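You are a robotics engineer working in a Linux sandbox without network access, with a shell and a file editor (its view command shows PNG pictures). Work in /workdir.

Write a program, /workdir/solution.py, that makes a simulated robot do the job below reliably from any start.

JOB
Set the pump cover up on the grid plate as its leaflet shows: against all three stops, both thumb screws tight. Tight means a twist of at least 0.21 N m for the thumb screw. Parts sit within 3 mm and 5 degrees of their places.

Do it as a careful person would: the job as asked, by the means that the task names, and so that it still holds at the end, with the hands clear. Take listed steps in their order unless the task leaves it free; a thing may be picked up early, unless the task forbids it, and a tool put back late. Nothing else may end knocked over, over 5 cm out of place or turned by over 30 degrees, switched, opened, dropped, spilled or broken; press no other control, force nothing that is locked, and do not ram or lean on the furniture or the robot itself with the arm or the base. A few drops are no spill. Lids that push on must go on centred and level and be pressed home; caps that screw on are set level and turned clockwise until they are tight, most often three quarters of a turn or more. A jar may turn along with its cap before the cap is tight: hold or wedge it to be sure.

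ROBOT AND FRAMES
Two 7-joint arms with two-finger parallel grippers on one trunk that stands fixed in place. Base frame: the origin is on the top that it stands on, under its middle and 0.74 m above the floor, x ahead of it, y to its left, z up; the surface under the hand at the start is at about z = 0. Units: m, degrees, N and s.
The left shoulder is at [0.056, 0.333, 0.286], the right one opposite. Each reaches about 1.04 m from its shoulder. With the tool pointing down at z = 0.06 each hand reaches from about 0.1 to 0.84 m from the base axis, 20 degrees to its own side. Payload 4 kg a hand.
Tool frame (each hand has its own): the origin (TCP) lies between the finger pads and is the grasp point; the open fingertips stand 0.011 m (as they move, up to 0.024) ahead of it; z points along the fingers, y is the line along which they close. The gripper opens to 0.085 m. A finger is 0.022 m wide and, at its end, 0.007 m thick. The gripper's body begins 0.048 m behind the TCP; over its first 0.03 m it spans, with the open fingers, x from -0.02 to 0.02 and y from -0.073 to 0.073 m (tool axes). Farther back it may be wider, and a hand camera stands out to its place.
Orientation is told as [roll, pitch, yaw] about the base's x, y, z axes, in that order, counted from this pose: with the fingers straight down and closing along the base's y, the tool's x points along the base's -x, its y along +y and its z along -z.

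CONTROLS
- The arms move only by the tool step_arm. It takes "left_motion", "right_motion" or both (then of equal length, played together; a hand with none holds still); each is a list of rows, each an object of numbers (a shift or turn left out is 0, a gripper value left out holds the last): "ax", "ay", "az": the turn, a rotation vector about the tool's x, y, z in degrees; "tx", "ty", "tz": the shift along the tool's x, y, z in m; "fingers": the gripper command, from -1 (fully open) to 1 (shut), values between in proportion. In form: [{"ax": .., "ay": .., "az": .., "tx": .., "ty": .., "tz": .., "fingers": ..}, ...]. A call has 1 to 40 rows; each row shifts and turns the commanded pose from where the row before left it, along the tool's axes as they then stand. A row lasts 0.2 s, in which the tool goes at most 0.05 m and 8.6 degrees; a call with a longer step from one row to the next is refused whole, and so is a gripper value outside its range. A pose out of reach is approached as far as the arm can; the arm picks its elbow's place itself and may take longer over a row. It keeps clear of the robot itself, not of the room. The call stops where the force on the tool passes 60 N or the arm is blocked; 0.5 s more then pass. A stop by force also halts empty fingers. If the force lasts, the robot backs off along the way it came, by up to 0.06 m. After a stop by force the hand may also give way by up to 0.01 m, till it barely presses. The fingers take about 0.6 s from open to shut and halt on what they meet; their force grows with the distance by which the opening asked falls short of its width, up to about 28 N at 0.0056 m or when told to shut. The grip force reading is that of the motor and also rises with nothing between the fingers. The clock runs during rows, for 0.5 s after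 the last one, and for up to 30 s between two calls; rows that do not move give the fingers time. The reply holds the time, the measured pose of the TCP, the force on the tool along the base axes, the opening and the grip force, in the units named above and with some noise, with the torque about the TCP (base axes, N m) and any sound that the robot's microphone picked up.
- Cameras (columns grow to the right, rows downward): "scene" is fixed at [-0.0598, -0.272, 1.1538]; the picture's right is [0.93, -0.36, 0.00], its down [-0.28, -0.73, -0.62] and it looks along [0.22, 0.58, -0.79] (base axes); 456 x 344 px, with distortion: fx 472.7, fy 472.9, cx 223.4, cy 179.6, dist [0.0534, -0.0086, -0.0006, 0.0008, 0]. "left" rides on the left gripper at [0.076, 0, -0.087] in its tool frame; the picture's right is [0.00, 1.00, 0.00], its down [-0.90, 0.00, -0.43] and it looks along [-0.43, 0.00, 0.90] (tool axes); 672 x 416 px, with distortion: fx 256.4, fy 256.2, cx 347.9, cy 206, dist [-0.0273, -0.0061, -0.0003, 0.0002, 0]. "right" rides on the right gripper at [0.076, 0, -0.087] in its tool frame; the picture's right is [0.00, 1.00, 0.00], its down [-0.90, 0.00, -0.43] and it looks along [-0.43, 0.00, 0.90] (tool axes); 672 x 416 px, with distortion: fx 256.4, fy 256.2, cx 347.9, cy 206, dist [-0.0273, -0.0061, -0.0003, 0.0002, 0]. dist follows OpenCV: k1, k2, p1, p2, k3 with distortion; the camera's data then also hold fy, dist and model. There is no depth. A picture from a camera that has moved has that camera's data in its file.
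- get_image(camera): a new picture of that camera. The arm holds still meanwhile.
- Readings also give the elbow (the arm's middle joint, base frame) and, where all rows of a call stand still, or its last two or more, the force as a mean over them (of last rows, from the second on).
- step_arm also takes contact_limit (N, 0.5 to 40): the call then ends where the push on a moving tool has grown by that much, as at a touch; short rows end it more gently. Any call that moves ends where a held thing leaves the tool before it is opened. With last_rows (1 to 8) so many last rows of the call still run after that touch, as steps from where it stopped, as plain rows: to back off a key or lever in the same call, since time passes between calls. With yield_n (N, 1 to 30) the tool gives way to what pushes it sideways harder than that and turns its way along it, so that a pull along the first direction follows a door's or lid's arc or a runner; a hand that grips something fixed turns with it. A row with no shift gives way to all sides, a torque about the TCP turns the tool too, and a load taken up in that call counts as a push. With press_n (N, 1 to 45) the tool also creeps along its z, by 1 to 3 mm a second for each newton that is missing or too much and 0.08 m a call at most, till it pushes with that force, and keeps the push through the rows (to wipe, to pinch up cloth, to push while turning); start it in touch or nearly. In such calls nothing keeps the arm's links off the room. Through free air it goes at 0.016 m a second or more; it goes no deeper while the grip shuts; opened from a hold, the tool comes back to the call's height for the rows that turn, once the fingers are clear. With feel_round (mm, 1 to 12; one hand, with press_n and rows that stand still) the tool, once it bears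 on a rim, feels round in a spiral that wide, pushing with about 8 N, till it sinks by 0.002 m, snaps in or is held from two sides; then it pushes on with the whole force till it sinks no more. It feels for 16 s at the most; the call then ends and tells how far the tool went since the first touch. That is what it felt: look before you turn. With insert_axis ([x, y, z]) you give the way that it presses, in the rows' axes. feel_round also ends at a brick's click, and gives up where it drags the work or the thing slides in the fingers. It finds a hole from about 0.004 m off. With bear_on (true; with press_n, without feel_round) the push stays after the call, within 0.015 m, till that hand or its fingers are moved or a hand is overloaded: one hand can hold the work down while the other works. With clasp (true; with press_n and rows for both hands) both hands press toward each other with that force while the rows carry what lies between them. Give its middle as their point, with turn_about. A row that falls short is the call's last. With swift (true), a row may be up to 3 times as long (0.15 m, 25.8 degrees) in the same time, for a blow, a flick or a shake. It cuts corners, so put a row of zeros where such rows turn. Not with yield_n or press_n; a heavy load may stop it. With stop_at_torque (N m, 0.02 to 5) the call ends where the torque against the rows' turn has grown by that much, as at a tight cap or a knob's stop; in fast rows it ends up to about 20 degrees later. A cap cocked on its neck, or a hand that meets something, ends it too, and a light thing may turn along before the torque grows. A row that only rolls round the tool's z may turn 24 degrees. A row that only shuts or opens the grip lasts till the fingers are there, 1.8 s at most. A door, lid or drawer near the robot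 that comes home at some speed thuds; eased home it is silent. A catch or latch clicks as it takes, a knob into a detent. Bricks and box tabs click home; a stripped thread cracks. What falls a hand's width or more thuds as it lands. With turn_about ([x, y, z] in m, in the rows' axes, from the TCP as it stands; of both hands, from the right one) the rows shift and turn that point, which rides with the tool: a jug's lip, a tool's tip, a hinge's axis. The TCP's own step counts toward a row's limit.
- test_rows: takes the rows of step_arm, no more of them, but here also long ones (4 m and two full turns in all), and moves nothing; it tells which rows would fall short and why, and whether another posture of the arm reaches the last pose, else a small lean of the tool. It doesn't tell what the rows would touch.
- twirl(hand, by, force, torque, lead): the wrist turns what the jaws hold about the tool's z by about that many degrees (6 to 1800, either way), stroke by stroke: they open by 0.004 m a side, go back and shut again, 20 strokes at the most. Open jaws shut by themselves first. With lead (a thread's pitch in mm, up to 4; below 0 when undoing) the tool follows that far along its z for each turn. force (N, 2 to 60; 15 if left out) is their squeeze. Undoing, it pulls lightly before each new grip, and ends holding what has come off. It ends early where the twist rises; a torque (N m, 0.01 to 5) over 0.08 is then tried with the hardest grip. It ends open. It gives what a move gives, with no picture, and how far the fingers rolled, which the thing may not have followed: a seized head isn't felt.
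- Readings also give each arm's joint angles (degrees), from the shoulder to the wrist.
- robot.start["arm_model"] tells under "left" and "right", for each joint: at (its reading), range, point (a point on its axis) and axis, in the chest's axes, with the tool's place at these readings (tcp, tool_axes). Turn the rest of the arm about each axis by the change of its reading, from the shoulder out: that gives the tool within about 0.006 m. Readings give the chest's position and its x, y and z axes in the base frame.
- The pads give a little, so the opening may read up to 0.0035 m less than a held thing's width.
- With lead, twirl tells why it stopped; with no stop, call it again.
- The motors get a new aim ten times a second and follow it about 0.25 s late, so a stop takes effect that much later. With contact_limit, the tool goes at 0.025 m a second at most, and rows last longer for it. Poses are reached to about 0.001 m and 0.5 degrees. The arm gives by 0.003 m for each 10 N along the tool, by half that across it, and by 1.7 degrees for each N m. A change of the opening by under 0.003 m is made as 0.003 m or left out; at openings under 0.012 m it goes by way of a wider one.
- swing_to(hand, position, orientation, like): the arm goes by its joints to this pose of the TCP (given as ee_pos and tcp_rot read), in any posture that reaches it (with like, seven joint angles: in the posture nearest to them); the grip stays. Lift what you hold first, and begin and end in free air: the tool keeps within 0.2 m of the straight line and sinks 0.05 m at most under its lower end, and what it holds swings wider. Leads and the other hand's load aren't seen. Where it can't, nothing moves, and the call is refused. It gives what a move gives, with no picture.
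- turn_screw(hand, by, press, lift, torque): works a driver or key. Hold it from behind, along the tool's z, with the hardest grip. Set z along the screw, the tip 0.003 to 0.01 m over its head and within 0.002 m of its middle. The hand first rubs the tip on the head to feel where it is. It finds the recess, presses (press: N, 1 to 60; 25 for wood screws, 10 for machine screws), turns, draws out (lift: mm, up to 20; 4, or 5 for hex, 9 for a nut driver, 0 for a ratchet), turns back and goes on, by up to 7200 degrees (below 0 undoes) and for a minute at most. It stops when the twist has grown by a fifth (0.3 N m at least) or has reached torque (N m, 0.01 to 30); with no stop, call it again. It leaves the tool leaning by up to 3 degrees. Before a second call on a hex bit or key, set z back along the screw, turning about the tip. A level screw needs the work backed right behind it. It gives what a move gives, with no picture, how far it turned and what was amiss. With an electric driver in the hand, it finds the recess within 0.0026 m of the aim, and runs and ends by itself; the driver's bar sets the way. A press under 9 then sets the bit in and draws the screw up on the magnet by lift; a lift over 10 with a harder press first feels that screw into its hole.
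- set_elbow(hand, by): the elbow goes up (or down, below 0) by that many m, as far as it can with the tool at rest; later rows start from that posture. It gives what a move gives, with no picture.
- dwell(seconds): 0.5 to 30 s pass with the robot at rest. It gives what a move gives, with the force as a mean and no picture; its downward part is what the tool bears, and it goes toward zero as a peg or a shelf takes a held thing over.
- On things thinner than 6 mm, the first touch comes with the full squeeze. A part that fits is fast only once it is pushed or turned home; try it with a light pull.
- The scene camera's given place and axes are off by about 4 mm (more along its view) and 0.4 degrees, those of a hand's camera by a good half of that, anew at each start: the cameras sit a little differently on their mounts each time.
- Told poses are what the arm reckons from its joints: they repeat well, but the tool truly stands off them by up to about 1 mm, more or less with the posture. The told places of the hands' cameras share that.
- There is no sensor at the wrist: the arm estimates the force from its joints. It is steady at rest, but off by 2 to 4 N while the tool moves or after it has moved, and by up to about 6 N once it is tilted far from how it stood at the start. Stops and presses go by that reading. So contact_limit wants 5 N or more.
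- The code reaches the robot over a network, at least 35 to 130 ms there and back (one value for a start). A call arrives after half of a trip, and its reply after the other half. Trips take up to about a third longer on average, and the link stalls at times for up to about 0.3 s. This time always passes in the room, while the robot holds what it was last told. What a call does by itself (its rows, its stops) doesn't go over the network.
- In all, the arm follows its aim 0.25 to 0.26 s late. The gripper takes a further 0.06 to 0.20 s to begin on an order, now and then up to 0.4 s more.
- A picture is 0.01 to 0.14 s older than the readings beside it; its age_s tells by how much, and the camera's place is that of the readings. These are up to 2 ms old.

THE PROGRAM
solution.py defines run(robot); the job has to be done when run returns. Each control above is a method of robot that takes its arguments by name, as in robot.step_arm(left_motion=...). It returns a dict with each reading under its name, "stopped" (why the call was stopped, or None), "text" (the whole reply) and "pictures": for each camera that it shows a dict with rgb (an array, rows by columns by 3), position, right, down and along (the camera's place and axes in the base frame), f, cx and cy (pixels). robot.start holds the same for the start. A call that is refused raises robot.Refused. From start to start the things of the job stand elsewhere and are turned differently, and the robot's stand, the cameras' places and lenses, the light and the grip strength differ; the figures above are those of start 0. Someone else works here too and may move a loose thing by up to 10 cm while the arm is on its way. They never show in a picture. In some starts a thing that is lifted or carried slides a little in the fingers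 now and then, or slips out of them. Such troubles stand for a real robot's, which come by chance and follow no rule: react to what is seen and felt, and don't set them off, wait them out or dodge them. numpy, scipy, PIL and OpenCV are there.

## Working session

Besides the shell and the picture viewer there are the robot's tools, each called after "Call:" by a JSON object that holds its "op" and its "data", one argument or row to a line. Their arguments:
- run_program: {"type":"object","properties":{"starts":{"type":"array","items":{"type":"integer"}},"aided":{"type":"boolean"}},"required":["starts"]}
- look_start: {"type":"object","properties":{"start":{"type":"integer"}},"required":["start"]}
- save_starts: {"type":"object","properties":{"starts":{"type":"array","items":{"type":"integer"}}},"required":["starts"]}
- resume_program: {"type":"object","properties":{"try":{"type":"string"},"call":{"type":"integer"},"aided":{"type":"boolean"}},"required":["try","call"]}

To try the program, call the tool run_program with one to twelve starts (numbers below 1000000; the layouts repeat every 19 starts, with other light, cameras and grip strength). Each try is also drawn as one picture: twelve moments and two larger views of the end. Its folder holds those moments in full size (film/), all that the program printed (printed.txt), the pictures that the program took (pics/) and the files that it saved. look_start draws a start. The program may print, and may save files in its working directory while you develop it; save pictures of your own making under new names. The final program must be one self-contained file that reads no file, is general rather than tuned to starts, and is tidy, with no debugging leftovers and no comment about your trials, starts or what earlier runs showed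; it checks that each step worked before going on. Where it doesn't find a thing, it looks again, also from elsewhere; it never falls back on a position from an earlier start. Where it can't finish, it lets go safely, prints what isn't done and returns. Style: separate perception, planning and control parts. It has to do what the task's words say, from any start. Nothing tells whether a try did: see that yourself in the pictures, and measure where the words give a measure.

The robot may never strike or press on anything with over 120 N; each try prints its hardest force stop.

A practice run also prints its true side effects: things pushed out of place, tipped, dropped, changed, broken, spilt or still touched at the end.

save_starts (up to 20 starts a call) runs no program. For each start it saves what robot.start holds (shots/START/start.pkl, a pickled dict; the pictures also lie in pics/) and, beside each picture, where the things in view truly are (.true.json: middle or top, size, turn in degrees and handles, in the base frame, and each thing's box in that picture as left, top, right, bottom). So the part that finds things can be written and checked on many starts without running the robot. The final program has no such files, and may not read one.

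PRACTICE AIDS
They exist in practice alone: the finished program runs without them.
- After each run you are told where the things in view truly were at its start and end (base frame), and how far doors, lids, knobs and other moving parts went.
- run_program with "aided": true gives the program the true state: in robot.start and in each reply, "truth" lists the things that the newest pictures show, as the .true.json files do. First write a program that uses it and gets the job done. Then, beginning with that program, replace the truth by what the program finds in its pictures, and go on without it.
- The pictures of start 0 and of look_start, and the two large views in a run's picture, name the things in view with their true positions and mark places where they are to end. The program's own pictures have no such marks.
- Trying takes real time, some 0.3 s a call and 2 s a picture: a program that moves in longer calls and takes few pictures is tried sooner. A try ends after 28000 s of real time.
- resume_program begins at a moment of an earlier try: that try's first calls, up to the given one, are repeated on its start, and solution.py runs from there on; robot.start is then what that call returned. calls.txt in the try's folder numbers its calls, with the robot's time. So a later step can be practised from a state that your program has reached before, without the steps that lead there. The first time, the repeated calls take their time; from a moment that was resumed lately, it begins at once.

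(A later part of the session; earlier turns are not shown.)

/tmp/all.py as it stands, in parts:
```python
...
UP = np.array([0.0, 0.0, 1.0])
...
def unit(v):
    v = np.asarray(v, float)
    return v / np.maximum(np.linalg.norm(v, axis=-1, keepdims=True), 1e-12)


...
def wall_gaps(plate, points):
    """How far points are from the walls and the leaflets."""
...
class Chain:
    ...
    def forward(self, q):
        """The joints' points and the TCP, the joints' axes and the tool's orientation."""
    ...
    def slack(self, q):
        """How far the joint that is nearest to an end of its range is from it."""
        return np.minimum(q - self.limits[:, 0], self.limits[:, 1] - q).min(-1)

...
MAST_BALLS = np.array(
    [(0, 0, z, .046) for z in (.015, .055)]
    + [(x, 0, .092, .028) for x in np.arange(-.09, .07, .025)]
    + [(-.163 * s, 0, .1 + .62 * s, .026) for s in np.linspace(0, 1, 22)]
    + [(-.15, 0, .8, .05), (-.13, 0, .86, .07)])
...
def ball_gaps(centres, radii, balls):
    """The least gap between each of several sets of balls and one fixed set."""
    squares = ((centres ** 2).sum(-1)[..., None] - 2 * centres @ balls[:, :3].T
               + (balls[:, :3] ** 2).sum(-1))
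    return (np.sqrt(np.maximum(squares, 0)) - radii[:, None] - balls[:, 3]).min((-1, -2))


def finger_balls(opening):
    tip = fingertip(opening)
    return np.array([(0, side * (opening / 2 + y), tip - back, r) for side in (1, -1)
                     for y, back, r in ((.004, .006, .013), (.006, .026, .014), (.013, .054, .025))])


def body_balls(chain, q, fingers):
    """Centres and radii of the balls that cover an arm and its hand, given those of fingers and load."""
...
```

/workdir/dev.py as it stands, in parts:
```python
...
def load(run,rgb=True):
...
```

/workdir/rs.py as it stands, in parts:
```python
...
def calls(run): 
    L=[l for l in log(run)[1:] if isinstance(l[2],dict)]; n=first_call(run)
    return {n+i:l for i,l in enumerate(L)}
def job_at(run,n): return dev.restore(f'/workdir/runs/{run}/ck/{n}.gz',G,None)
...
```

```bash
cd /workdir && cat exp/spies.py exp/all.py; cat dev.py | head -80; cat tr.sh; cat t3.py t9.py t10.py t11.py t12.py ed.py
```

```text
import sys; sys.path.insert(0,'/workdir'); import dev
G=globals()
def _d(a,b,k):
    c=np.zeros(3) if k.flat else k.middle
    return f"d{np.round((a(c)-b(c))*1e3,1).tolist()} r{np.round(np.degrees(rotation_vector(a.R@b.R.T)),1).tolist()}"
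def _state(b):
    out=[]
    for seat in LEAFLET:
        p=b.part_in(seat)
        if p:
            s,t=misfit(p.kind,b.plate.inverse()*p.pose,seat.pose); out.append(f"{p.kind.name[-5:]}{np.round(s*1e3,1).tolist()}{t:.1f}".replace(' ',''))
    return ' '.join(out)
def _loose(b): return '; '.join(f"{p.kind.name[-5:]} {np.round(b.plate.inverse()(p.middle)*1e3).astype(int).tolist()} T{tilt_of(p.pose):.0f}" for p in b.loose())+f" missing {[k.name for k in b.missing()]}"
def install():
    S=dev.spy
    S(Planner,'towards',lambda m,s,seat: dev.describe(m,s.bench,G) if m else 'NONE')
    S(Job,'sighted',lambda m,s,m0: dev.describe(m,s.bench,G) if m else 'NONE')
    S(G,'in_hand',lambda r,k,held,v,d: 'NONE' if r is None else _d(r,held,k)+f" like {likeness(k,v.tool*r,v.with_free(v.free*0+1))[1]:.2f} agree {support(k,v.tool*r,v.with_free(v.free*0+1)) or 0:.2f}")
    S(G,'identify',lambda r,k,pt,v,b,e=(): e and (f"{r[1]:.2f} T{tilt_of(r[0]):.0f} "+_d(r[0],e[0],k) if r[0] else 'NONE'))
    S(Bench,'review',lambda r,s,*a: r and 'GONE '+str([(p.kind.name,p.middle.round(3).tolist()) for p in r]))
    S(Bench,'take_stock',lambda r,s,v: f"{len(v)} views, {len(s.holders)} holders; "+_loose(s))
    S(Bench,'search_near',lambda r,s,*a: _loose(s))
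    S(Lookout,'inspect',lambda r,s,a: _state(s.bench))
    S(Transfer,'release',lambda r,s,p: 'ended '+_d(s.part.pose,s.move.place.part_pose,s.kind))
    S(Lookout,'calibrate',lambda r,s,a,v: f"{a.side} {a in s.plates and (s.plates[a].p.round(4).tolist(),round(float(np.degrees(s.plates[a].yaw)),2))} mount {_d(a.camera.mount,CAMERA_IN_TOOL,PLATE)}")
    S(G,'bearing_on_stops',lambda r,c: str((r*1e3).round(2)))
    S(G,'still_there',lambda r,k,p,v: f"{k.name} NONE" if r is None else filling(k,r,v)+agreement(k,r,v)<1.3 and f"{k.name} "+_d(r,p,k)+f" like {filling(k,r,v):.2f} agree {agreement(k,r,v):.2f}")
    import builtins
    import traceback
    def _print(*a):
        dev.trace('PRINT',*a); builtins.print(*a)
        e=sys.exc_info()[1]
        if e is not None and not isinstance(e,(Setback,Failure)): dev.trace('CRASH',traceback.format_exc())
    G['print']=_print
    adv=Job.advance
    def advance(s): dev.checkpoint(s,G,str(s.bench.first_gap())); adv(s)
    Job.advance=advance
_run=run
def whole(robot,ck=None):
    install(); robot=dev.Traced(robot)
    if not ck: return _run(robot)
    robot.n=int(ck.split('/')[-1]); job=dev.restore(f'/workdir/runs/{ck.split("/")[0]}/ck/{robot.n}.gz',G,robot)
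    for a in job.rig.arms: a.read(robot.start)
    survey=Lookout.survey
    def skip(s): Lookout.survey=survey
    Lookout.survey=skip; G['Rig'],G['Job']=(lambda r:job.rig),(lambda r:job)
    _run(robot)

def run(robot): whole(robot)
import pickle, copy, glob, time as _time
import numpy as np
class Logged:
    def __init__(s, robot):
        s.r=robot; s.Refused=robot.Refused; s.start=robot.start; s.f=open('log.pkl','wb'); s.n=0
        s.put('start',{},robot.start,True)
    def put(s,name,kw,o,keep=False):
        if isinstance(o,dict):
            o=dict(o)
            if not keep: o['pictures']={k:{a:b for a,b in v.items() if a!='rgb'} for k,v in o.get('pictures',{}).items()}
            if 'truth' in o: s.truth=o['truth']
        pickle.dump((name,kw,o),s.f); s.f.flush()
    def __getattr__(s,name):
        def f(**kw):
            try: o=getattr(s.r,name)(**kw)
            except s.Refused as e:
                s.put(name,kw,str(e)); raise
            s.n+=1
            s.put(name,kw,o); return o
        return f
def load(run,rgb=True):
    import cv2
    L=[];f=open(run+'/log.pkl','rb')
    while True:
        try: L.append(pickle.load(f))
        except EOFError: break
    files=[p for p in sorted(glob.glob(run+'/pics/*.png'),key=lambda p:int(p.split('/')[-1].split('_')[0]))]
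    n=sum(len(o['pictures']) for _,_,o in L[1:] if isinstance(o,dict))
    files=files[len(files)-n:]
    for name,kw,o in L[1:]:
        if isinstance(o,dict):
            for k,v in o['pictures'].items():
                v['file']=files.pop(0); assert k in v['file']
                if rgb: v['rgb']=cv2.imread(v['file'])[:,:,::-1].copy()
    return L
class Replay:
    class Refused(Exception): pass
    class End(BaseException): pass
    def __init__(s,run,stop=None):
        s.L=load(run); s.start=s.L[0][2]; s.n=0; s.stop=stop or len(s.L)-1
    def __getattr__(s,name):
        def f(**kw):
            if s.n>=s.stop: raise s.End('end of log')
            s.n+=1; n,k,o=s.L[s.n]
            if n!=name: raise s.End(f'diverged at {s.n}: {name} vs {n}')
            if isinstance(o,str): raise s.Refused(o)
            return o
        return f

# ---- tracing and checkpoints
import io,sys,os,functools,traceback
def trace(*a):
    with open('trace.txt','a') as f: print(*a,file=f)
def fmt(name,kw,o,last):
    if isinstance(o,str): return f'{name} REFUSED {o[:150]}'
    if name=='get_image': return 'img '+kw['camera']
    side='left' if 'left_motion' in kw or kw.get('hand')=='left' else 'right'
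    rows=kw.get(side+'_motion',[]); opt={k:(np.round(v,2).tolist() if not isinstance(v,str) else v) for k,v in kw.items() if not k.endswith('motion') and k not in('position','orientation','like','hand')}
    d=np.array([[r.get(k,0) for k in('tx','ty','tz')] for r in rows]).sum(0)*1e3 if rows else ''
    g=[round(r['fingers'],2) for r in rows if 'fingers' in r]
    r=lambda k,n,f=1: np.round(np.array(o[side+'_'+k])*f,n).tolist()
    return f"{name[:5]} {side[0]} t{o['time']:.0f} {len(rows) or ''} {np.round(d,1).tolist() if rows else ''} {g or ''} {opt or ''} -> {r('ee_pos',1,1e3)} {r('tcp_rot',1)} F{r('ft_force',0)} o{r('opening',1,1e3)}"+(f" STOP {o['stopped']}" if o['stopped'] else '')
class Traced(Logged):
    def put(s,name,kw,o,keep=False):
        Logged.put(s,name,kw,o,keep)
        if name!='start': trace(f'  #{s.n}',fmt(name,kw,o,None))
        if isinstance(o,dict) and name!='start' and ('leant' in o.get('text','') or 'thud' in o.get('text','') or 'crack' in o.get('text','')):
            import re; trace('NOTE',s.n,[x for x in re.split(r'[.\n]\s',o['text']) if 'leant' in x or 'thud' in x or 'crack' in x])
        if isinstance(o,dict) and (name in('twirl','turn_screw') or 'feel_round' in kw or 'press_n' in kw): trace('     TEXT',o['text'].split('time:')[0][:500].replace('\n',' '),'|',o['text'][-250:].replace('\n',' '))
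def dumps(obj,G,robot=None):
    ids={id(v):k for k,v in G.items() if type(v).__name__=='Kind' or isinstance(v,type) and v.__module__==G['__name__']}
    ids.update({id(v):('HOLDERS',i) for i,v in enumerate(G['HOLDERS'])}); ids.update({id(v):('LEAFLET',i) for i,v in enumerate(G['LEAFLET'])})
    if robot is not None: ids[id(robot)]='@robot'
    class P(pickle.Pickler):
        def persistent_id(s,o): return ids.get(id(o))
    b=io.BytesIO(); P(b,protocol=2).dump(obj); return b.getvalue()
def loads(data,G,robot=None):
    class U(pickle.Unpickler):
        def persistent_load(s,k): return robot if k=='@robot' else G[k[0]][k[1]] if isinstance(k,tuple) else G[k]
    return U(io.BytesIO(data)).load()
#!/bin/bash
# brief trace: only the unusual lines
grep -v '^  #' runs/$1/trace.txt | grep -vE 'TEXT|^\[identify.*\] (0\.[7-9]|1\.)[0-9]* T[0-9]* d\[-?[01]\.[0-9], -?[01]\.[0-9], -?[012]\.|^\[in_hand.*\] d\[-?0\.[0-9], -?0\.[0-9], -?[01]\.|^\[release.*d\[-?[01]\.[0-9], -?[01]\.|^\[calib|^\[sighted.*cost [0-5]\.|PRINT Not|^\[bearing' | sed -E 's/rest\[[^ ]* //g; s/ at hole//; s/ T0;/;/g; s/, /,/g; s/^\[towards [0-9.]*s\]/ >/' | awk -v w=${2:-200} '/^== CK/{ck=$3; next} /^\[take_stock/{n++; if(n>1){sub(/holders;.*missing/,"holders missing")} else {print; next}} /^ >/{printf "%s", ck} {print substr($0,1,w)}'
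# offline planning test from a checkpoint: python t3.py RUN CK
from rs import *
def simulate(job,quiet=False):
    b=job.bench; rig=job.rig; rig.parking={}
    for a in rig.arms:
        q=parking_postures(rig.space(a),a.posture)[0]; a.posture=q; rig.parking[a]=q
    print('park',[np.degrees(a.posture).round() for a in rig.arms])
    for seat in LEAFLET:
        for k in range(5):
            if b.part_in(seat): break
            t=time.process_time(); m=job.planner().towards(seat)
            if m is None:
                print('  NO MOVE',seat,f'{time.process_time()-t:.1f}s',[(b.plate.inverse()(p.middle).round(3),round(tilt_of(p.pose))) for p in b.loose() if p.kind is seat.kind])
                for p in b.loose():
                    if p.kind is seat.kind: p.pose=b.plate*seat.pose; break
                break
            o=rig.other(m.arm); o.posture=rig.parking[o]
            sp=job.rig.work_space(m.arm); P=sp.path(m.pick.posture,m.place.posture)
            st=-1
            if P:
                R=[m.pick.posture,*P]; st=straying(m.arm.chain.forward(np.concatenate([np.linspace(a,c,15) for a,c in zip(R,R[1:])]))[0][:,-1])
            if not quiet or m.cost>6.5 or m.goal.seat is not seat or not 0<st<.08: print('  ',dev.describe(m,b,G),f'{time.process_time()-t:.1f}s legs {len(P or [])} stray {st:.2f} dq {np.degrees(np.abs(m.pick.posture-m.place.posture).max()):.0f}')
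            m.part.pose=m.place.part_pose; m.arm.posture=m.place.posture
if __name__=='__main__':
    for r in sys.argv[1:]:
        run,ck=r.split('/'); print(r); simulate(job_at(run,int(ck)))
from rs import *
run,ck=sys.argv[1].split('/'); job=job_at(run,int(ck)); b=job.bench
print(G['_loose'](b)); seat=b.first_gap(); print(seat)
P=job.planner()
import functools
def spy(name):
    f=getattr(Planner,name)
    def g(s,part,*a,**k):
        t=time.process_time(); r=f(s,part,*a,**k)
        print('  '*(name=='transfer'),name,part.kind.name,b.plate.inverse()(part.middle).round(3),len(a[0]),'w/o',len(k.get('without',[])),'from',len(a[1]) if len(a)>1 else 0,'->',r and dev.describe(r,b,G)+str(b.plate.inverse()(r.goal.pose.p).round(3)),f'{time.process_time()-t:.1f}s')
        return r
    setattr(Planner,name,g)
for n in('transfer','by_way_of','making_room','set_aside'): spy(n)
m=P.towards(seat); print(m and dev.describe(m,b,G))
T=b.plate.inverse()(b.clutter.tops()); T=T[T[:,0]<.3]
im=np.full((900,800,3),255,np.uint8)
pt=lambda p:(int((p[0]+.4)*1000),int((.45-p[1])*1000))
for p in b.plate.inverse()(b.obstacles([]))[::3]: cv2.circle(im,pt(p),0,(150,150,150))
for p in T: cv2.circle(im,pt(p),1,(0,0,255))
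cv2.imwrite('v/a.png',im)
# why does a transfer fail: python t10.py RUN/CK [index of part] [spots]
from rs import *
run,ck=sys.argv[1].split('/'); job=job_at(run,int(ck)); b=job.bench; seat=b.first_gap()
P=job.planner(); parts=[p for p in b.loose() if p.kind is seat.kind]
T=b.plate.inverse()(b.clutter.tops()); T=T[T[:,0]<.33]
lab,n=ndimage.label(np.histogram2d(T[:,0],T[:,1],[np.arange(-.4,.4,.006),np.arange(-.4,.44,.006)])[0]>0,np.ones((3,3)))
ij=((T[:,:2]+.4)/.006).astype(int); L=lab[ij[:,0],ij[:,1]]
print('clutter',[(T[L==k].mean(0)[:2].round(3).tolist(),T[L==k][:,2].max().round(3),int((L==k).sum())) for k in range(1,n+1)])
for part in parts:
    C=P.clearance(part); print(part.kind.name,b.plate.inverse()(part.middle),'yaw',np.degrees((b.plate.inverse()*part.pose).yaw).round(),'axis',(b.plate.R.T@part.pose.axis).round(2))
    for label,pose0,roll in(('pick',part.pose,.6),('place',b.plate*seat.pose,.2)):
        ok=reach=0; rooms=[]; per={a.side:0 for a in P.spaces}
        for h in holds_of(part.kind):
            for pose,_,c in P.handy(h,[(p,None) for p in spins_of(part.kind,pose0)],roll):
                cost=C.cost(h.width,pose.R@h.R,pose(h.places),True); rooms.append(C.for_hand(h.width,pose.R@h.R,pose(h.places)).max())
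                if np.isfinite(cost).any():
                    ok+=1; pl=pose(h.places[cost.argmin()])
                    for a in P.spaces: per[a.side]+=len(P.reach(a,pl[None],(pose.R@h.R)[None])[0])>0
        print('  ',label,'ways',len(rooms),'best room',round(max(rooms)*1e3,1),'clear',ok,'reach',per)
# crops of a part from the first survey: python t11.py RUN/CK u v [half] ...
from rs import *
ims=[]
for spec in sys.argv[1:]:
    rc,u,v,half,*n=spec.split(','); run,ck=rc.split('/'); job=job_at(run,int(ck)); b=job.bench
    pt=b.plate([float(u),float(v),-0.005]); lo,hi=(int(n[0]),int(n[1])) if n else (1,min(int(x[:-3]) for x in os.listdir(f'runs/{run}/ck')))
    V=best_views(views(run,job,*range(lo,hi+1)),pt,4)
    near=[p for p in b.parts+b.holders if np.linalg.norm(p.middle-pt)<float(half)+.08]
    ims+=[overlay(x,near,pt,float(half),310) for x in V]+[np.zeros((310,310,3),np.uint8)]*(4-len(V))
tile(ims,4)
# which constraint blocks a reach: python t12.py RUN/CK u v z yaws leans
from rs import *
run,ck=sys.argv[1].split('/'); job=job_at(run,int(ck)); b=job.bench; P=job.planner()
pt=b.plate([float(sys.argv[2]),float(sys.argv[3]),0]); pt[2]=float(sys.argv[4]); print(pt)
yaws=eval(sys.argv[5]); leans=eval(sys.argv[6])
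def parts(s,q):
    c,r=body_balls(s.chain,q,s.fingers); n=len(ARM_BALLS)
    fold=(np.linalg.norm(c[:,n-2:,None]-c[:,None,:6],axis=-1)-r[n-2:,None]-r[:6]).min((1,2))
    r2=r.copy(); r2[:n]+=ELBOW_PLAY; m=len(MAST_BALLS); k=len(s.column)
    return np.array([ball_gaps(c[:,1:],r[1:],s.fixed[:m]),ball_gaps(c[:,1:],r[1:],s.fixed[m:m+k]),ball_gaps(c[:,1:],r[1:],s.fixed[m+k:]),ball_gaps(c[:,6:],r[6:],s.column),fold,(c[...,2]-r)[:,:n-1].min(1)-.06,(wall_gaps(s.plate,c[:,1:])-r2[1:]).min(1)]).T
names='mast ocol oarm col fold floor wall'.split()
for a,s in P.spaces.items():
    out=[]
    for lean in leans:
        for yaw in yaws:
            R=tool_turn(np.radians(yaw),np.radians(lean))[None]; p=(pt-0.012*R[0,:,2])[None]
            q,idx=a.chain.postures(p,R,np.radians(np.arange(-120,121,8)))
            if not len(q): continue
            g=[];ok=np.ones(len(q),bool); sl=np.full(len(q),9.)
            for back,lift in((0,0),(STAND_OFF,0),(STAND_OFF,.07),(0,.13)):
                q,re=a.chain.solve(q,p[idx]-back*R[idx,:,2]+lift*UP,R[idx],rounds=6); ok&=re; sl=np.minimum(sl,a.chain.slack(q)); g.append(parts(s,q))
            g=np.array(g); sc=np.where(ok&(sl>MIN_SLACK),g.min((0,2)),-1); i=sc.argmax()
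            st,w=np.unravel_index(g[:,i].argmin(),g[:,i].shape)
            out.append((sc[i],f"y{yaw} l{lean} {sc[i]*1e3:.0f} {names[w]}@{st} (first {g[0].min(1).max()*1e3:.0f})"))
    print(a.side,'; '.join(o for _,o in sorted(out)[::-1][:9]))
def sub(p,old,new,count=1):
    p='/workdir/src/'+p; s=open(p).read(); assert old in s,(p,old); open(p,'w').write(s.replace(old,new,count))
def between(p,a,b,new):
    p='/workdir/src/'+p; s=open(p).read(); i=s.index(a); j=s.index(b,i) if b else len(s); open(p,'w').write(s[:i]+new+s[j:])
def add(p,new): open('/workdir/src/'+p,'a').write(new)
```

```bash
cd /workdir; echo; cat rs.py; sed -n 80,140p dev.py; grep -h NOTE runs/014_start*/trace.txt | cut -c1-330 | head -8
```

```text
# restore checkpoints offline, with the current code
import sys,types,os,time
src=''.join(open(f'/workdir/src/{f}').read() for f in sorted(os.listdir('/workdir/src')) if f.endswith('.py'))+open('/workdir/exp/spies.py').read()
m=types.ModuleType('<run_path>'); sys.modules['<run_path>']=m; G=m.__dict__; exec(compile(src,'/tmp/all.py','exec'),G); open('/tmp/all.py','w').write(src)
globals().update({k:v for k,v in G.items() if not k.startswith('__') and k!='run'})
np.set_printoptions(precision=4,suppress=True,linewidth=170)
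_L={}
def log(run):
    if run not in _L: _L[run]=dev.load('/workdir/runs/'+run)
    return _L[run]
def first_call(run):
    import re
    return int(re.search(r'#(\d+) ',open(f'/workdir/runs/{run}/trace.txt').read()).group(1))
def calls(run): 
    L=[l for l in log(run)[1:] if isinstance(l[2],dict)]; n=first_call(run)
    return {n+i:l for i,l in enumerate(L)}
def job_at(run,n): return dev.restore(f'/workdir/runs/{run}/ck/{n}.gz',G,None)
def views(run,job,*ns):
    V={}
    for a in job.rig.arms: a.read(log(run)[0][2])
    for n,(name,kw,o) in calls(run).items():
        if n>max(ns): break
        for a in job.rig.arms: a.read(o)
        if n in ns and name=='get_image':
            a=job.rig.arms[kw['camera']=='right']; v=View(a.camera,o['pictures'][a.side],a.pose,a.opening); v.arm=a; v.n=n; v.truth=o.get('truth'); V[n]=v
    return list(V.values())
def tile(ims,n,f='/workdir/v/a.png'):
    h=max(i.shape[0] for i in ims);w=max(i.shape[1] for i in ims)
    ims=[cv2.copyMakeBorder(i,0,h-i.shape[0],0,w-i.shape[1],0) for i in ims]
    ims=ims+[ims[0]*0]*(-len(ims)%n)
    cv2.imwrite(f,np.vstack([np.hstack(ims[i:i+n]) for i in range(0,len(ims),n)]))
def overlay(v,parts,centre=None,half=0.05,size=300,paint=None):
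    centre=parts[0].middle if centre is None else centre
    c=v.pixels(centre);h=half*v.scale(centre);k=size/2/h
    M=np.array([[k,0,size/2-k*c[0]],[0,k,size/2-k*c[1]]])
    im=cv2.warpAffine(v.rgb[:,:,::-1] if paint is None else np.dstack([v.paints[paint]]*3),M,(size,size),flags=cv2.INTER_CUBIC)
    for part in parts:
        for p in outline(part.kind,part.pose,v.facing(part,parts),True).pixels: cv2.circle(im,tuple(int(round(x*8)) for x in M@[*p,1]),5,(255,0,255),-1,cv2.LINE_AA,3)
    cv2.putText(im,str(getattr(v,'n','')),(5,20),0,.6,(255,0,255),2)
    return im
    return U(io.BytesIO(data)).load()
def checkpoint(job,G,label):
    import gzip
    robot=job.rig.robot; os.makedirs('ck',exist_ok=True)
    for a in job.rig.arms: a.camera.masks={}
    with gzip.open(f'ck/{robot.n}.gz','wb',compresslevel=1) as f: f.write(dumps(job,G,robot))
    trace(f'== CK {robot.n} {label}')
def restore(path,G,robot=None):
    import gzip
    return loads(gzip.open(path).read(),G,robot)
def describe(m,b,G):
    lean=lambda st: np.degrees(G['angle_between'](st.tool.axis,[0,0,-1.]))*np.sign(st.tool.R[2,0]+1e-9)
    u=b.plate.inverse()(m.part.middle)
    return f"{m.arm.side[0]} {m.part.kind.name} ({u[0]:.3f},{u[1]:.3f}) T{G['tilt_of'](m.part.pose):.0f} -> {m.goal.seat.hole if m.goal.seat else 'bench'} w{m.width*1e3:.0f} lean {lean(m.pick):.0f}/{lean(m.place):.0f} gap {(m.pick.opening-m.width)*500:.1f}/{(m.place.opening-m.width)*500:.1f} cost {m.cost:.1f}"
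def spy(owner,name,after):
    get=owner.__getitem__ if isinstance(owner,dict) else lambda n:getattr(owner,n)
    f=get(name)
    @functools.wraps(f)
    def g(*a,**k):
        t=_time.process_time(); r=f(*a,**k); s=after(r,*a,**k)
        if s: trace(f'[{name} {_time.process_time()-t:.1f}s]',s)
        return r
    owner.__setitem__(name,g) if isinstance(owner,dict) else setattr(owner,name,g)
NOTE 612 ['time: 1257.5\nleft_ee_pos: [-0.2547, -0.031, 0.589]\nleft_tcp_rot: [98.4, 40.0, -122.8]\nleft_ft_force: [0.9, -1.0, 3.4]\nleft_moment: [0.29, 0.29, 0.11]\nleft_opening: 0.0851\nleft_grip_force: 0.1\nleft_joint angles: [7.8, -55.8, -103.5, 57.9, 42.5, 92.4, -131.6]\nleft_elbow: [-0.2858, 0.3911, 0.5169]\nright_ee_pos: 
NOTE 613 ['time: 1279.8\nleft_ee_pos: [-0.16, 0.129, 0.9351]\nleft_tcp_rot: [130.2, 7.5, -74.8]\nleft_ft_force: [0.6, -1.4, 4.9]\nleft_moment: [-0.22, 0.28, 0.28]\nleft_opening: 0.0851\nleft_grip_force: 0.1\nleft_joint angles: [-5.3, -50.3, -74.6, 42.1, 73.7, 89.5, -118.2]\nleft_elbow: [-0.2671, 0.3099, 0.55]\nright_ee_pos: [0.4
NOTE 519 ['time: 1062.8\nleft_ee_pos: [-0.3138, -0.0212, 0.6626]\nleft_tcp_rot: [44.0, 61.1, 103.9]\nleft_ft_force: [-0.6, -5.4, -0.3]\nleft_moment: [0.35, -0.01, -0.39]\nleft_opening: 0.0363\nleft_grip_force: 0.1\nleft_joint angles: [131.7, -9.3, -15.6, 86.1, 33.0, 40.6, -58.2]\nleft_elbow: [0.1107, 0.3781, 0.701]\nright_ee_pos
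NOTE 520 ['time: 1069.2\nleft_ee_pos: [-0.1154, 0.1896, 0.2136]\nleft_tcp_rot: [-4.8, 26.8, -155.8]\nleft_ft_force: [0.5, 2.2, 2.4]\nleft_moment: [-0.16, 0.1, 0.05]\nleft_opening: 0.0363\nleft_grip_force: 0.0\nleft_joint angles: [139.1, 17.2, -4.4, 112.2, 2.1, 77.9, -169.9]\nleft_elbow: [-0.0299, 0.245, 0.688]\nright_ee_pos: [0.
```

```bash
cd /workdir && cat > t13.py <<'E'
from rs import *
for run,ns in (('014_start8',[517,518,519,520,521,588,589,590,591]),('014_start13',[610,611,612,613,614])):
    C=calls(run)
    for n in ns:
        if n in C and C[n][0]!='get_image':
            name,kw,o=C[n]; t=o['text']; i=t.find('leant')
            print(run,n,name,o['left_ee_pos'],np.round(o['left_joint angles']),o['stopped'],'|',t[max(i-90,0):i+120].replace('\n',' ') if i>=0 else '')
E
python t13.py; cat start0/pics/000_scene.json | head -c 600
```

```text
014_start8 517 swing_to [-0.4529, -0.2446, 0.2499] [170.  60.  70.  64. -41.  44. -26.] None | 
014_start8 518 swing_to [-0.2976, -0.2705, 0.3382] [170.  76. 103.  59. -36.  66. -68.] None | 
014_start8 519 swing_to [-0.3138, -0.0212, 0.6626] [132.  -9. -16.  86.  33.  41. -58.] stopped (left hand): the arm was blocked (forearm on something outside); the commanded pose is now the measured one | , -33.4, 54.8, -19.3, 95.7, 11.0] right_elbow: [0.0029, -0.2608, 0.6969] the left forearm leant on something, up to 25 N chest position: [0.0001, -0.0002, 0.2861] chest axes: [[1.0, 0.0, 0.0], [0.0, 1.0, 0.0003
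014_start8 520 swing_to [-0.1154, 0.1896, 0.2136] [ 139.   17.   -4.  112.    2.   78. -170.] None | , -33.4, 54.9, -19.3, 95.7, 11.0] right_elbow: [0.0029, -0.2608, 0.6969] the left forearm leant on something, up to 13 N chest position: [0.0001, -0.0001, 0.2861] chest axes: [[1.0, 0.0, 0.0], [0.0, 1.0, 0.0], 
014_start8 588 swing_to [0.1138, 0.3928, 0.7485] [ -36.  -43.    6.   60.   -3.  101. -127.] None | 
014_start8 589 swing_to [0.0258, 0.3774, 0.7424] [ -42.  -51.   10.   60.   -1.  103. -129.] None | 
014_start8 590 swing_to [-0.2172, 0.4323, 0.6714] [ -50.  -58.   46.   59.    0.  100. -122.] stopped (left hand): the force on the tool passed its limit at 60 N (the readings are from after the stop); the commanded pose is now the measured one | 
014_start8 591 swing_to [0.0985, 0.4128, 0.7729] [ -59.  -42.   20.   62.  -24.   98. -118.] None | 
014_start13 610 swing_to [-0.1549, -0.1412, 0.2333] [-37. -61. -92.  62. -55. 108. -86.] None | 
014_start13 612 swing_to [-0.2547, -0.031, 0.589] [   8.  -56. -104.   58.   42.   92. -132.] stopped (left hand): the arm was blocked (forearm on something outside); the commanded pose is now the measured one | .7, 21.6, 56.1, 15.9, 95.1, -41.9] right_elbow: [0.007, -0.3851, 0.6999] the left forearm leant on something, up to 63 N chest position: [-0.0, 0.0, 0.2858] chest axes: [[1.0, -0.0002, -0.0001], [0.0002, 1.0, 0
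014_start13 613 swing_to [-0.16, 0.129, 0.9351] [  -5.  -50.  -75.   42.   74.   90. -118.] None | .7, 21.6, 56.1, 15.9, 95.1, -41.9] right_elbow: [0.007, -0.3851, 0.6999] the left forearm leant on something, up to 16 N chest position: [-0.0, 0.0, 0.2858] chest axes: [[1.0, 0.0, 0.0], [0.0, 1.0, 0.0], [0.0, 
014_start13 614 swing_to [0.201, 0.1652, 0.9139] [ -18.  -27.  -54.   36.   36.   91. -129.] None | 
{"position": [-0.0598, -0.272, 1.1538], "right": [0.9328, -0.3603, 0.0], "down": [-0.2837, -0.7344, -0.6166], "along": [0.2222, 0.5752, -0.7872], "f": 472.7, "cx": 223.4, "cy": 179.6, "fy": 472.9, "dist": [0.0534, -0.0086, -0.0006, 0.0008, 0], "model": "radial", "age_s": 0.091}
```

```bash
cd /workdir && ls runs/014_start8 runs/014_start8/film | head -40; cat runs/014_start8/printed.txt | tail -20 | cut -c1-200
```

```text
runs/014_start8:
calls.txt
ck
film
film.png
log.pkl
pics
printed.txt
solution.py
trace.txt

runs/014_start8/film:
00_0s.png
01_42s.png
02_80s.png
03_154s.png
04_216s.png
05_302s.png
06_489s.png
07_677s.png
08_891s.png
09_1044s.png
10_1229s.png
11_1384s.png
Setback: the fingers do not hold the stop.
Setback: there is no clear way for the left arm.
The pump cover is not set up: no way was found to bring the thumb screw at hole (2, 0) into place.
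Not in place: thumb screw at hole (2, 0), tower at hole (-3, 2), tower at hole (3, 2).
Not tight: thumb screw at hole (-2, 0), thumb screw at hole (2, 0).
```

View /workdir/runs/014_start8/film/09_1044s.png

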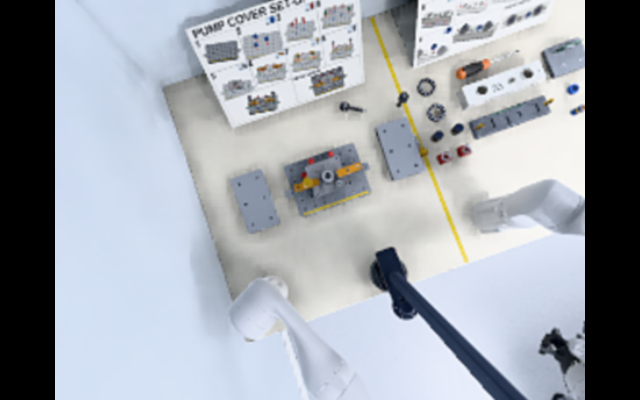

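```bash
cd /workdir && cat > t13.py <<'E'
from rs import *
for run,ck,ns in (('014_start8',442,[519,590]),('014_start13',60,[612])):
    C=calls(run); job=job_at(run,ck); a=job.rig.arms[0]; print(job.bench.plate.p,np.degrees(job.bench.plate.yaw))
    for n in ns:
        name,kw,o=C[n]; q=np.radians(o['left_joint angles']); P=a.chain.forward(q)[0]
        print(n,'like',np.round(kw['like']),'now',np.round(o['left_joint angles']),'elbow',P[3],'wrist',P[5],'tcp',P[-1])
        c,r=body_balls(a.chain,q[None],finger_balls(.036)); print('  mast gap',ball_gaps(c,r,MAST_BALLS),'wall',(wall_gaps(job.bench.plate,c)-r).min())
        m=n-1
        while C[m][0]=='get_image': m-=1
        q0=np.radians(C[m][2]['left_joint angles']); Q=np.linspace(q0,np.radians(kw['like']),21); print('  from',np.round(np.degrees(q0)),'nearest on line',np.degrees(np.abs(Q-q).max(1).min()).round(1))
E
python t13.py
```

```text
[0.3129 0.07   0.0159] -89.86367338452246
519 like [ 170.   86.  168.   50.  -16.  111. -146.] now [132.  -9. -16.  86.  33.  41. -58.] elbow [0.1106 0.3782 0.7011] wrist [-0.1519  0.2198  0.7706] tcp [-0.3138 -0.0211  0.6631]
  mast gap [0.0182] wall 0.0032791877833846517
  from [170.  76. 103.  59. -36.  66. -68.] nearest on line 118.7
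590 like [ -44.  -85.   43.   57.   43.  108. -143.] now [ -50.  -58.   46.   59.    0.  100. -122.] elbow [-0.173   0.0655  0.5162] wrist [-0.3401  0.164   0.7636] tcp [-0.2168  0.4326  0.6717]
  mast gap [-0.0034] wall -0.022754119126092195
  from [ -42.  -51.   10.   60.   -1.  103. -129.] nearest on line 21.3
[0.2129 0.0699 0.016 ] -90.00280881796996
612 like [-15. -90.   7.  60. -60.  99. -75.] now [   8.  -56. -104.   58.   42.   92. -132.] elbow [-0.2865  0.3909  0.5171] wrist [-0.4963  0.1597  0.5544] tcp [-0.2547 -0.0307  0.5886]
  mast gap [0.0684] wall -0.008958865272562011
  from [-37. -61. -92.  62. -55. 108. -86.] nearest on line 97.9
```

```bash
cd /workdir && cat > t14.py <<'E'
from rs import *
import glob,pickle
job=job_at('014_start8',442); A={a.side:a for a in job.rig.arms}
rows=[]
for run in sorted(glob.glob('runs/01[2-9]_start*')+glob.glob('runs/0[2-9]*_start*')):
    try: L=dev.load(run,rgb=False)
    except Exception as e: print(run,e); continue
    now={s:np.radians(L[0][2][s+'_joint angles']) for s in A}
    for name,kw,o in L[1:]:
        if name=='swing_to':
            s=kw['hand']; rows.append((run[5:],s,now[s],np.radians(kw['like']),None if isinstance(o,str) else np.radians(o[s+'_joint angles']),o if isinstance(o,str) else o['stopped']))
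        if isinstance(o,dict) and 'left_joint angles' in o: now={s:np.radians(o[s+'_joint angles']) for s in A}
pickle.dump(rows,open('swings.pkl','wb'))
def swivel(c,q):
    P=c.forward(q)[0]; al=unit(P[5]-P[1]); ab=unit(UP-al*al[2]); e=P[3]-P[1]; return np.degrees(np.arctan2(e@np.cross(al,ab),e@ab))
print(len(rows),'refused',sum(r[4] is None for r in rows))
d=np.array([np.degrees(np.abs(r[3]-r[4]).max()) if r[4] is not None else -1 for r in rows])
print(np.histogram(d,[-2,0,2,5,10,20,40,400])[0])
for r,e in zip(rows,d):
    if e>20 or e<0:
        c=A[r[1]].chain; P=c.forward(r[3])[0]
        print(r[0],r[1][0],f'{e:.0f}',np.degrees(r[3]).round().astype(int).tolist(),f'sw {swivel(c,r[3]):.0f} sl {np.degrees(c.slack(r[3])):.0f} dq {np.degrees(np.abs(r[3]-r[2]).max()):.0f} tcp',P[-1].round(2),'got',r[4] is not None and np.degrees(r[4]).round().astype(int).tolist(),(r[5] or '')[:0])
print(np.degrees(A['left'].chain.limits).tolist())
E
python t14.py | cut -c1-190
```

```text
3242 refused 60
[  60 1995 1006  145   16    6   14]
012_start1 r -1 [-15, 63, -67, 127, -74, 3, 155] sw 56 sl 18 dq 52 tcp [0.29 0.08 0.16] got False 
012_start1 r -1 [149, 27, 62, 9, 38, 22, -12] sw -51 sl 7 dq 63 tcp [-0.26  0.1   1.16] got False 
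012_start1 r -1 [73, 48, -33, 102, -98, -88, 32] sw 25 sl 29 dq 180 tcp [0.29 0.13 0.19] got False 
012_start1 r -1 [24, -37, 4, 109, -128, -27, -77] sw 16 sl 36 dq 43 tcp [ 0.42 -0.33  0.72] got False 
012_start1 r -1 [24, -37, 4, 109, -128, -27, -77] sw 16 sl 36 dq 21 tcp [ 0.42 -0.33  0.72] got False 
012_start3 l 85 [-127, -67, -18, 91, 108, -8, 59] sw 147 sl 48 dq 36 tcp [0.32 0.36 0.97] got [-67, -23, -64, 90, 122, 77, 117] 
012_start3 r -1 [-10, -36, -2, 109, 153, -20, 145] sw -14 sl 22 dq 42 tcp [ 0.42 -0.33  0.72] got False 
012_start3 r -1 [-10, -36, -2, 109, 153, -20, 145] sw -14 sl 22 dq 21 tcp [ 0.42 -0.33  0.72] got False 
012_start3 l -1 [2, 14, -119, 48, -19, -39, -27] sw -39 sl 46 dq 33 tcp [0.18 0.06 1.21] got False 
012_start3 l -1 [-9, -24, -118, 44, -20, 3, -53] sw 39 sl 42 dq 42 tcp [-0.44 -0.12  0.98] got False 
012_start3 l -1 [-1, 33, -47, 106, -73, -13, 11] sw -26 sl 39 dq 74 tcp [ 0.58 -0.05  0.27] got False 
012_start3 l -1 [-1, 33, -47, 106, -73, -13, 11] sw -26 sl 39 dq 36 tcp [ 0.58 -0.05  0.27] got False 
012_start3 l -1 [8, 48, -75, 106, -129, -68, -10] sw -51 sl 39 dq 60 tcp [0.31 0.01 0.15] got False 
012_start3 l -1 [7, -36, 1, 109, -161, -19, -18] sw -1 sl 14 dq 41 tcp [0.42 0.33 0.72] got False 
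012_start3 l -1 [7, -36, 1, 109, -161, -19, -18] sw -1 sl 14 dq 20 tcp [0.42 0.33 0.72] got False 
012_start3 l -1 [28, 53, -33, 76, -77, 5, 19] sw -27 sl 69 dq 76 tcp [ 0.55 -0.33  0.24] got False 
012_start3 l -1 [28, 53, -33, 76, -77, 5, 19] sw -27 sl 69 dq 38 tcp [ 0.55 -0.33  0.24] got False 
012_start3 l -1 [7, -36, 1, 109, 19, 19, -78] sw -1 sl 36 dq 21 tcp [0.42 0.33 0.72] got False 
012_start6 l 79 [46, 63, 58, 89, -3, 90, 57] sw 48 sl 27 dq 94 tcp [0.39 0.38 0.17] got [7, 42, 43, 100, 55, 11, 33] 
013_start0 l -1 [-139, -39, -143, 101, 14, 75, 48] sw 24 sl 32 dq 141 tcp [0.38 0.37 0.19] got False 
013_start2 l -1 [-91, 45, -83, 122, 18, 57, -92] sw -51 sl 23 dq 118 tcp [0.31 0.37 0.18] got False 
013_start4 l -1 [115, 26, 120, 76, 49, 41, -91] sw 53 sl 55 dq 76 tcp [0.53 0.31 0.84] got False 
013_start4 l -1 [115, 26, 120, 76, 49, 41, -91] sw 53 sl 55 dq 43 tcp [0.53 0.31 0.84] got False 
013_start5 r -1 [75, 45, 0, 69, 0, 66, -61] sw 1 sl 51 dq 17 tcp [0.21 0.24 0.14] got False 
013_start6 l -1 [-134, -28, -132, 119, 6, 56, 57] sw 23 sl 26 dq 99 tcp [0.32 0.38 0.16] got False 
013_start6 r -1 [64, 58, -52, 90, -80, -82, 1] sw 43 sl 35 dq 139 tcp [0.25 0.28 0.16] got False 
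014_start10 l -1 [43, 71, -92, 85, -41, 65, 131] sw -81 sl 44 dq 49 tcp [-0.12 -0.11  0.57] got False 
014_start10 l 32 [43, 71, -92, 85, -41, 65, 131] sw -81 sl 44 dq 23 tcp [-0.12 -0.11  0.57] got [48, 51, -60, 85, -68, 88, 146] 
014_start10 l 29 [-76, -32, -32, 49, -8, 108, 40] sw 112 sl 9 dq 68 tcp [0.29 0.32 0.72] got [-55, -23, -50, 49, 21, 110, 20] 
014_start10 l -1 [-91, -62, -16, 42, 11, 94, 34] sw 158 sl 23 dq 39 tcp [0.12 0.15 0.86] got False 
014_start10 l 39 [-73, -42, -33, 45, 16, 102, 27] sw 127 sl 15 dq 19 tcp [0.19 0.29 0.82] got [-57, -30, -66, 45, 55, 114, 9] 
014_start11 l 25 [-87, -51, 19, 105, -123, -65, -95] sw -119 sl 40 dq 68 tcp [-0.29  0.41  0.62] got [-110, -45, 24, 105, -148, -48, -74] 
014_start11 l -1 [-113, -57, 3, 101, -125, -33, -76] sw -175 sl 44 dq 23 tcp [-0.13  0.37  0.85] got False 
014_start11 l -1 [-25, -55, 34, 72, -34, 111, 39] sw -125 sl 6 dq 43 tcp [0.03 0.33 0.7 ] got False 
014_start11 l -1 [-8, -34, 23, 70, -36, 111, 28] sw -102 sl 6 dq 21 tcp [0.18 0.3  0.69] got False 
014_start11 l -1 [-25, -55, 34, 72, -34, 111, 39] sw -125 sl 6 dq 21 tcp [0.03 0.33 0.7 ] got False 
014_start11 r -1 [169, 105, 122, 58, 17, 89, 69] sw -125 sl 6 dq 63 tcp [-0.27  0.08  0.48] got False 
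014_start11 r -1 [169, 105, 122, 58, 17, 89, 69] sw -125 sl 6 dq 39 tcp [-0.27  0.08  0.48] got False 
014_start11 r -1 [169, 105, 122, 58, 17, 89, 69] sw -125 sl 6 dq 32 tcp [-0.27  0.08  0.48] got False 
014_start11 l 73 [-94, -61, -26, 92, 1, 51, 80] sw 129 sl 53 dq 41 tcp [0.27 0.42 0.76] got [-43, -26, -57, 91, 74, 94, 26] 
014_start12 r -1 [149, 0, 27, 124, 32, 110, -112] sw -0 sl 7 dq 24 tcp [ 0.17 -0.22  0.39] got False 
014_start12 r -1 [149, 0, 27, 124, 32, 110, -112] sw -0 sl 7 dq 12 tcp [ 0.17 -0.22  0.39] got False 
014_start12 r -1 [154, 5, 26, 118, 28, 106, -113] sw -3 sl 11 dq 6 tcp [ 0.11 -0.18  0.36] got False 
014_start13 l 31 [-72, -42, -10, 74, -19, 97, -117] sw 145 sl 20 dq 34 tcp [0.24 0.37 0.66] got [-41, -36, -21, 74, 8, 94, -145] 
014_start13 l 74 [-98, -69, -2, 105, 6, 87, -159] sw 174 sl 16 dq 29 tcp [0.03 0.37 0.53] got [-160, -52, 36, 106, -30, 106, -85] 
014_start13 l -1 [90, 33, 0, 98, 32, 61, 101] sw -1 sl 47 dq 150 tcp [ 0.2  -0.1   0.16] got False 
014_start13 l 56 [-30, -37, -13, 43, -7, 71, -123] sw 153 sl 41 dq 28 tcp [0.18 0.23 0.99] got [-4, -29, -43, 43, 48, 78, -145] 
014_start13 l -1 [-15, -66, -40, 25, 15, 60, -131] sw 133 sl 23 dq 37 tcp [-0.38 -0.02  0.93] got False 
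014_start13 l -1 [-9, -47, -42, 34, 32, 69, -138] sw 124 sl 32 dq 18 tcp [-0.09  0.12  1.03] got False 
014_start13 l -1 [-15, -66, -40, 25, 15, 60, -131] sw 133 sl 23 dq 18 tcp [-0.38 -0.02  0.93] got False 
014_start13 l -1 [-8, -58, -6, 35, -8, 100, -98] sw 170 sl 17 dq 47 tcp [-0.11  0.22  0.86] got False 
014_start13 l 35 [-31, -35, -20, 45, -13, 98, -119] sw 138 sl 19 dq 23 tcp [0.22 0.19 0.82] got [-10, -28, -41, 45, 22, 99, -137] 
014_start13 l -1 [-11, -56, -36, 30, 24, 96, -126] sw 135 sl 21 dq 28 tcp [-0.14  0.16  0.89] got False 
014_start13 l 141 [-10, -42, -39, 37, 23, 97, -131] sw 124 sl 20 dq 14 tcp [0.05 0.18 0.88] got [131, 42, -132, 38, -80, 118, -97] 
014_start13 l 110 [-15, -90, 7, 60, -60, 99, -75] sw -174 sl 18 dq 99 tcp [-0.29 -0.    0.62] got [8, -56, -104, 58, 42, 92, -132] 
014_start13 l 194 [162, 75, 69, 81, 76, 79, -21] sw 64 sl 13 dq 63 tcp [-0.13 -0.23  0.51] got [138, 57, 16, 80, -68, -116, 161] 
014_start14 r -1 [164, 48, 164, 47, 21, 105, -115] sw -152 sl 11 dq 48 tcp [ 0.04 -0.3   0.81] got False 
014_start14 r 209 [164, 48, 164, 47, 21, 105, -115] sw -152 sl 11 dq 27 tcp [ 0.04 -0.3   0.81] got [-4, -40, -46, 46, 50, 116, -132] 
014_start14 r 47 [137, -34, 44, 105, -61, 75, -71] sw 55 sl 38 dq 34 tcp [-0.1  -0.11  0.68] got [90, -18, 28, 104, -78, 106, -60] 
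014_start8 r -1 [104, 23, 105, 58, 97, -39, 66] sw -52 sl 56 dq 59 tcp [0.49 0.13 0.9 ] got False 
014_start8 l -1 [55, 22, 3, 116, 65, 32, 49] sw 1 sl 29 dq 87 tcp [0.48 0.03 0.2 ] got False 
014_start8 l -1 [55, 22, 3, 116, 65, 32, 49] sw 1 sl 29 dq 70 tcp [0.48 0.03 0.2 ] got False 
014_start8 l -1 [55, 22, 3, 116, 65, 32, 49] sw 1 sl 29 dq 56 tcp [0.48 0.03 0.2 ] got False 
014_start8 l -1 [77, 28, 26, 110, 49, 32, 27] sw 12 sl 35 dq 66 tcp [ 0.48 -0.    0.21] got False 
014_start8 l -1 [77, 28, 26, 110, 49, 32, 27] sw 12 sl 35 dq 53 tcp [ 0.48 -0.    0.21] got False 
014_start8 l -1 [82, 32, 37, 111, 59, 22, 21] sw 19 sl 34 dq 43 tcp [ 0.52 -0.02  0.21] got False 
014_start8 l -1 [62, 25, 12, 109, 30, 39, 13] sw 5 sl 36 dq 80 tcp [0.43 0.04 0.17] got False 
014_start8 l -1 [70, 32, 27, 110, 46, 25, 2] sw 14 sl 35 dq 64 tcp [0.51 0.03 0.17] got False 
014_start8 l -1 [70, 32, 27, 110, 46, 25, 2] sw 14 sl 35 dq 50 tcp [0.51 0.03 0.17] got False 
014_start8 l -1 [75, 52, 76, 108, -2, 38, -86] sw 54 sl 37 dq 94 tcp [0.55 0.32 0.22] got False 
014_start8 l -1 [79, 54, 78, 108, 17, 25, -85] sw 56 sl 37 dq 75 tcp [0.61 0.29 0.28] got False 
014_start8 l -1 [82, 55, 79, 109, 32, 16, -84] sw 57 sl 36 dq 60 tcp [0.65 0.24 0.32] got False 
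014_start8 r -1 [-43, 39, -115, 111, -76, 96, 52] sw 59 sl 21 dq 52 tcp [ 0.01 -0.18  0.72] got False 
014_start8 r -1 [-43, 39, -115, 111, -76, 96, 52] sw 59 sl 21 dq 27 tcp [ 0.01 -0.18  0.72] got False 
014_start8 l 126 [161, 99, 167, 71, -160, 97, -5] sw 166 sl 8 dq 71 tcp [-0.64 -0.09  0.3 ] got [172, 45, 41, 71, -52, 24, 19] 
014_start8 l 183 [170, 86, 168, 50, -16, 111, -146] sw 166 sl 5 dq 78 tcp [-0.22  0.1   0.62] got [132, -9, -16, 86, 33, 41, -58] 
014_start8 l -1 [-41, -51, 9, 60, 1, 103, -130] sw -167 sl 14 dq 32 tcp [0.03 0.38 0.74] got False 
014_start8 l -1 [-41, -51, 9, 60, 1, 103, -130] sw -167 sl 14 dq 16 tcp [0.03 0.38 0.74] got False 
014_start8 l 43 [-44, -85, 43, 57, 43, 108, -143] sw -134 sl 9 dq 44 tcp [-0.44  0.34  0.4 ] got [-50, -58, 46, 59, 0, 100, -122] 
014_start9 r 50 [129, -55, 68, 77, 155, -80, 106] sw 87 sl 20 dq 42 tcp [ 0.34 -0.13  0.66] got [130, -25, 118, 77, 115, -110, 133] 
[[-175.0, 175.0], [-126.0, 126.0], [-175.0, 175.0], [2.0, 145.0], [-175.0, 175.0], [-117.0, 117.0], [-175.0, 175.0]]
```

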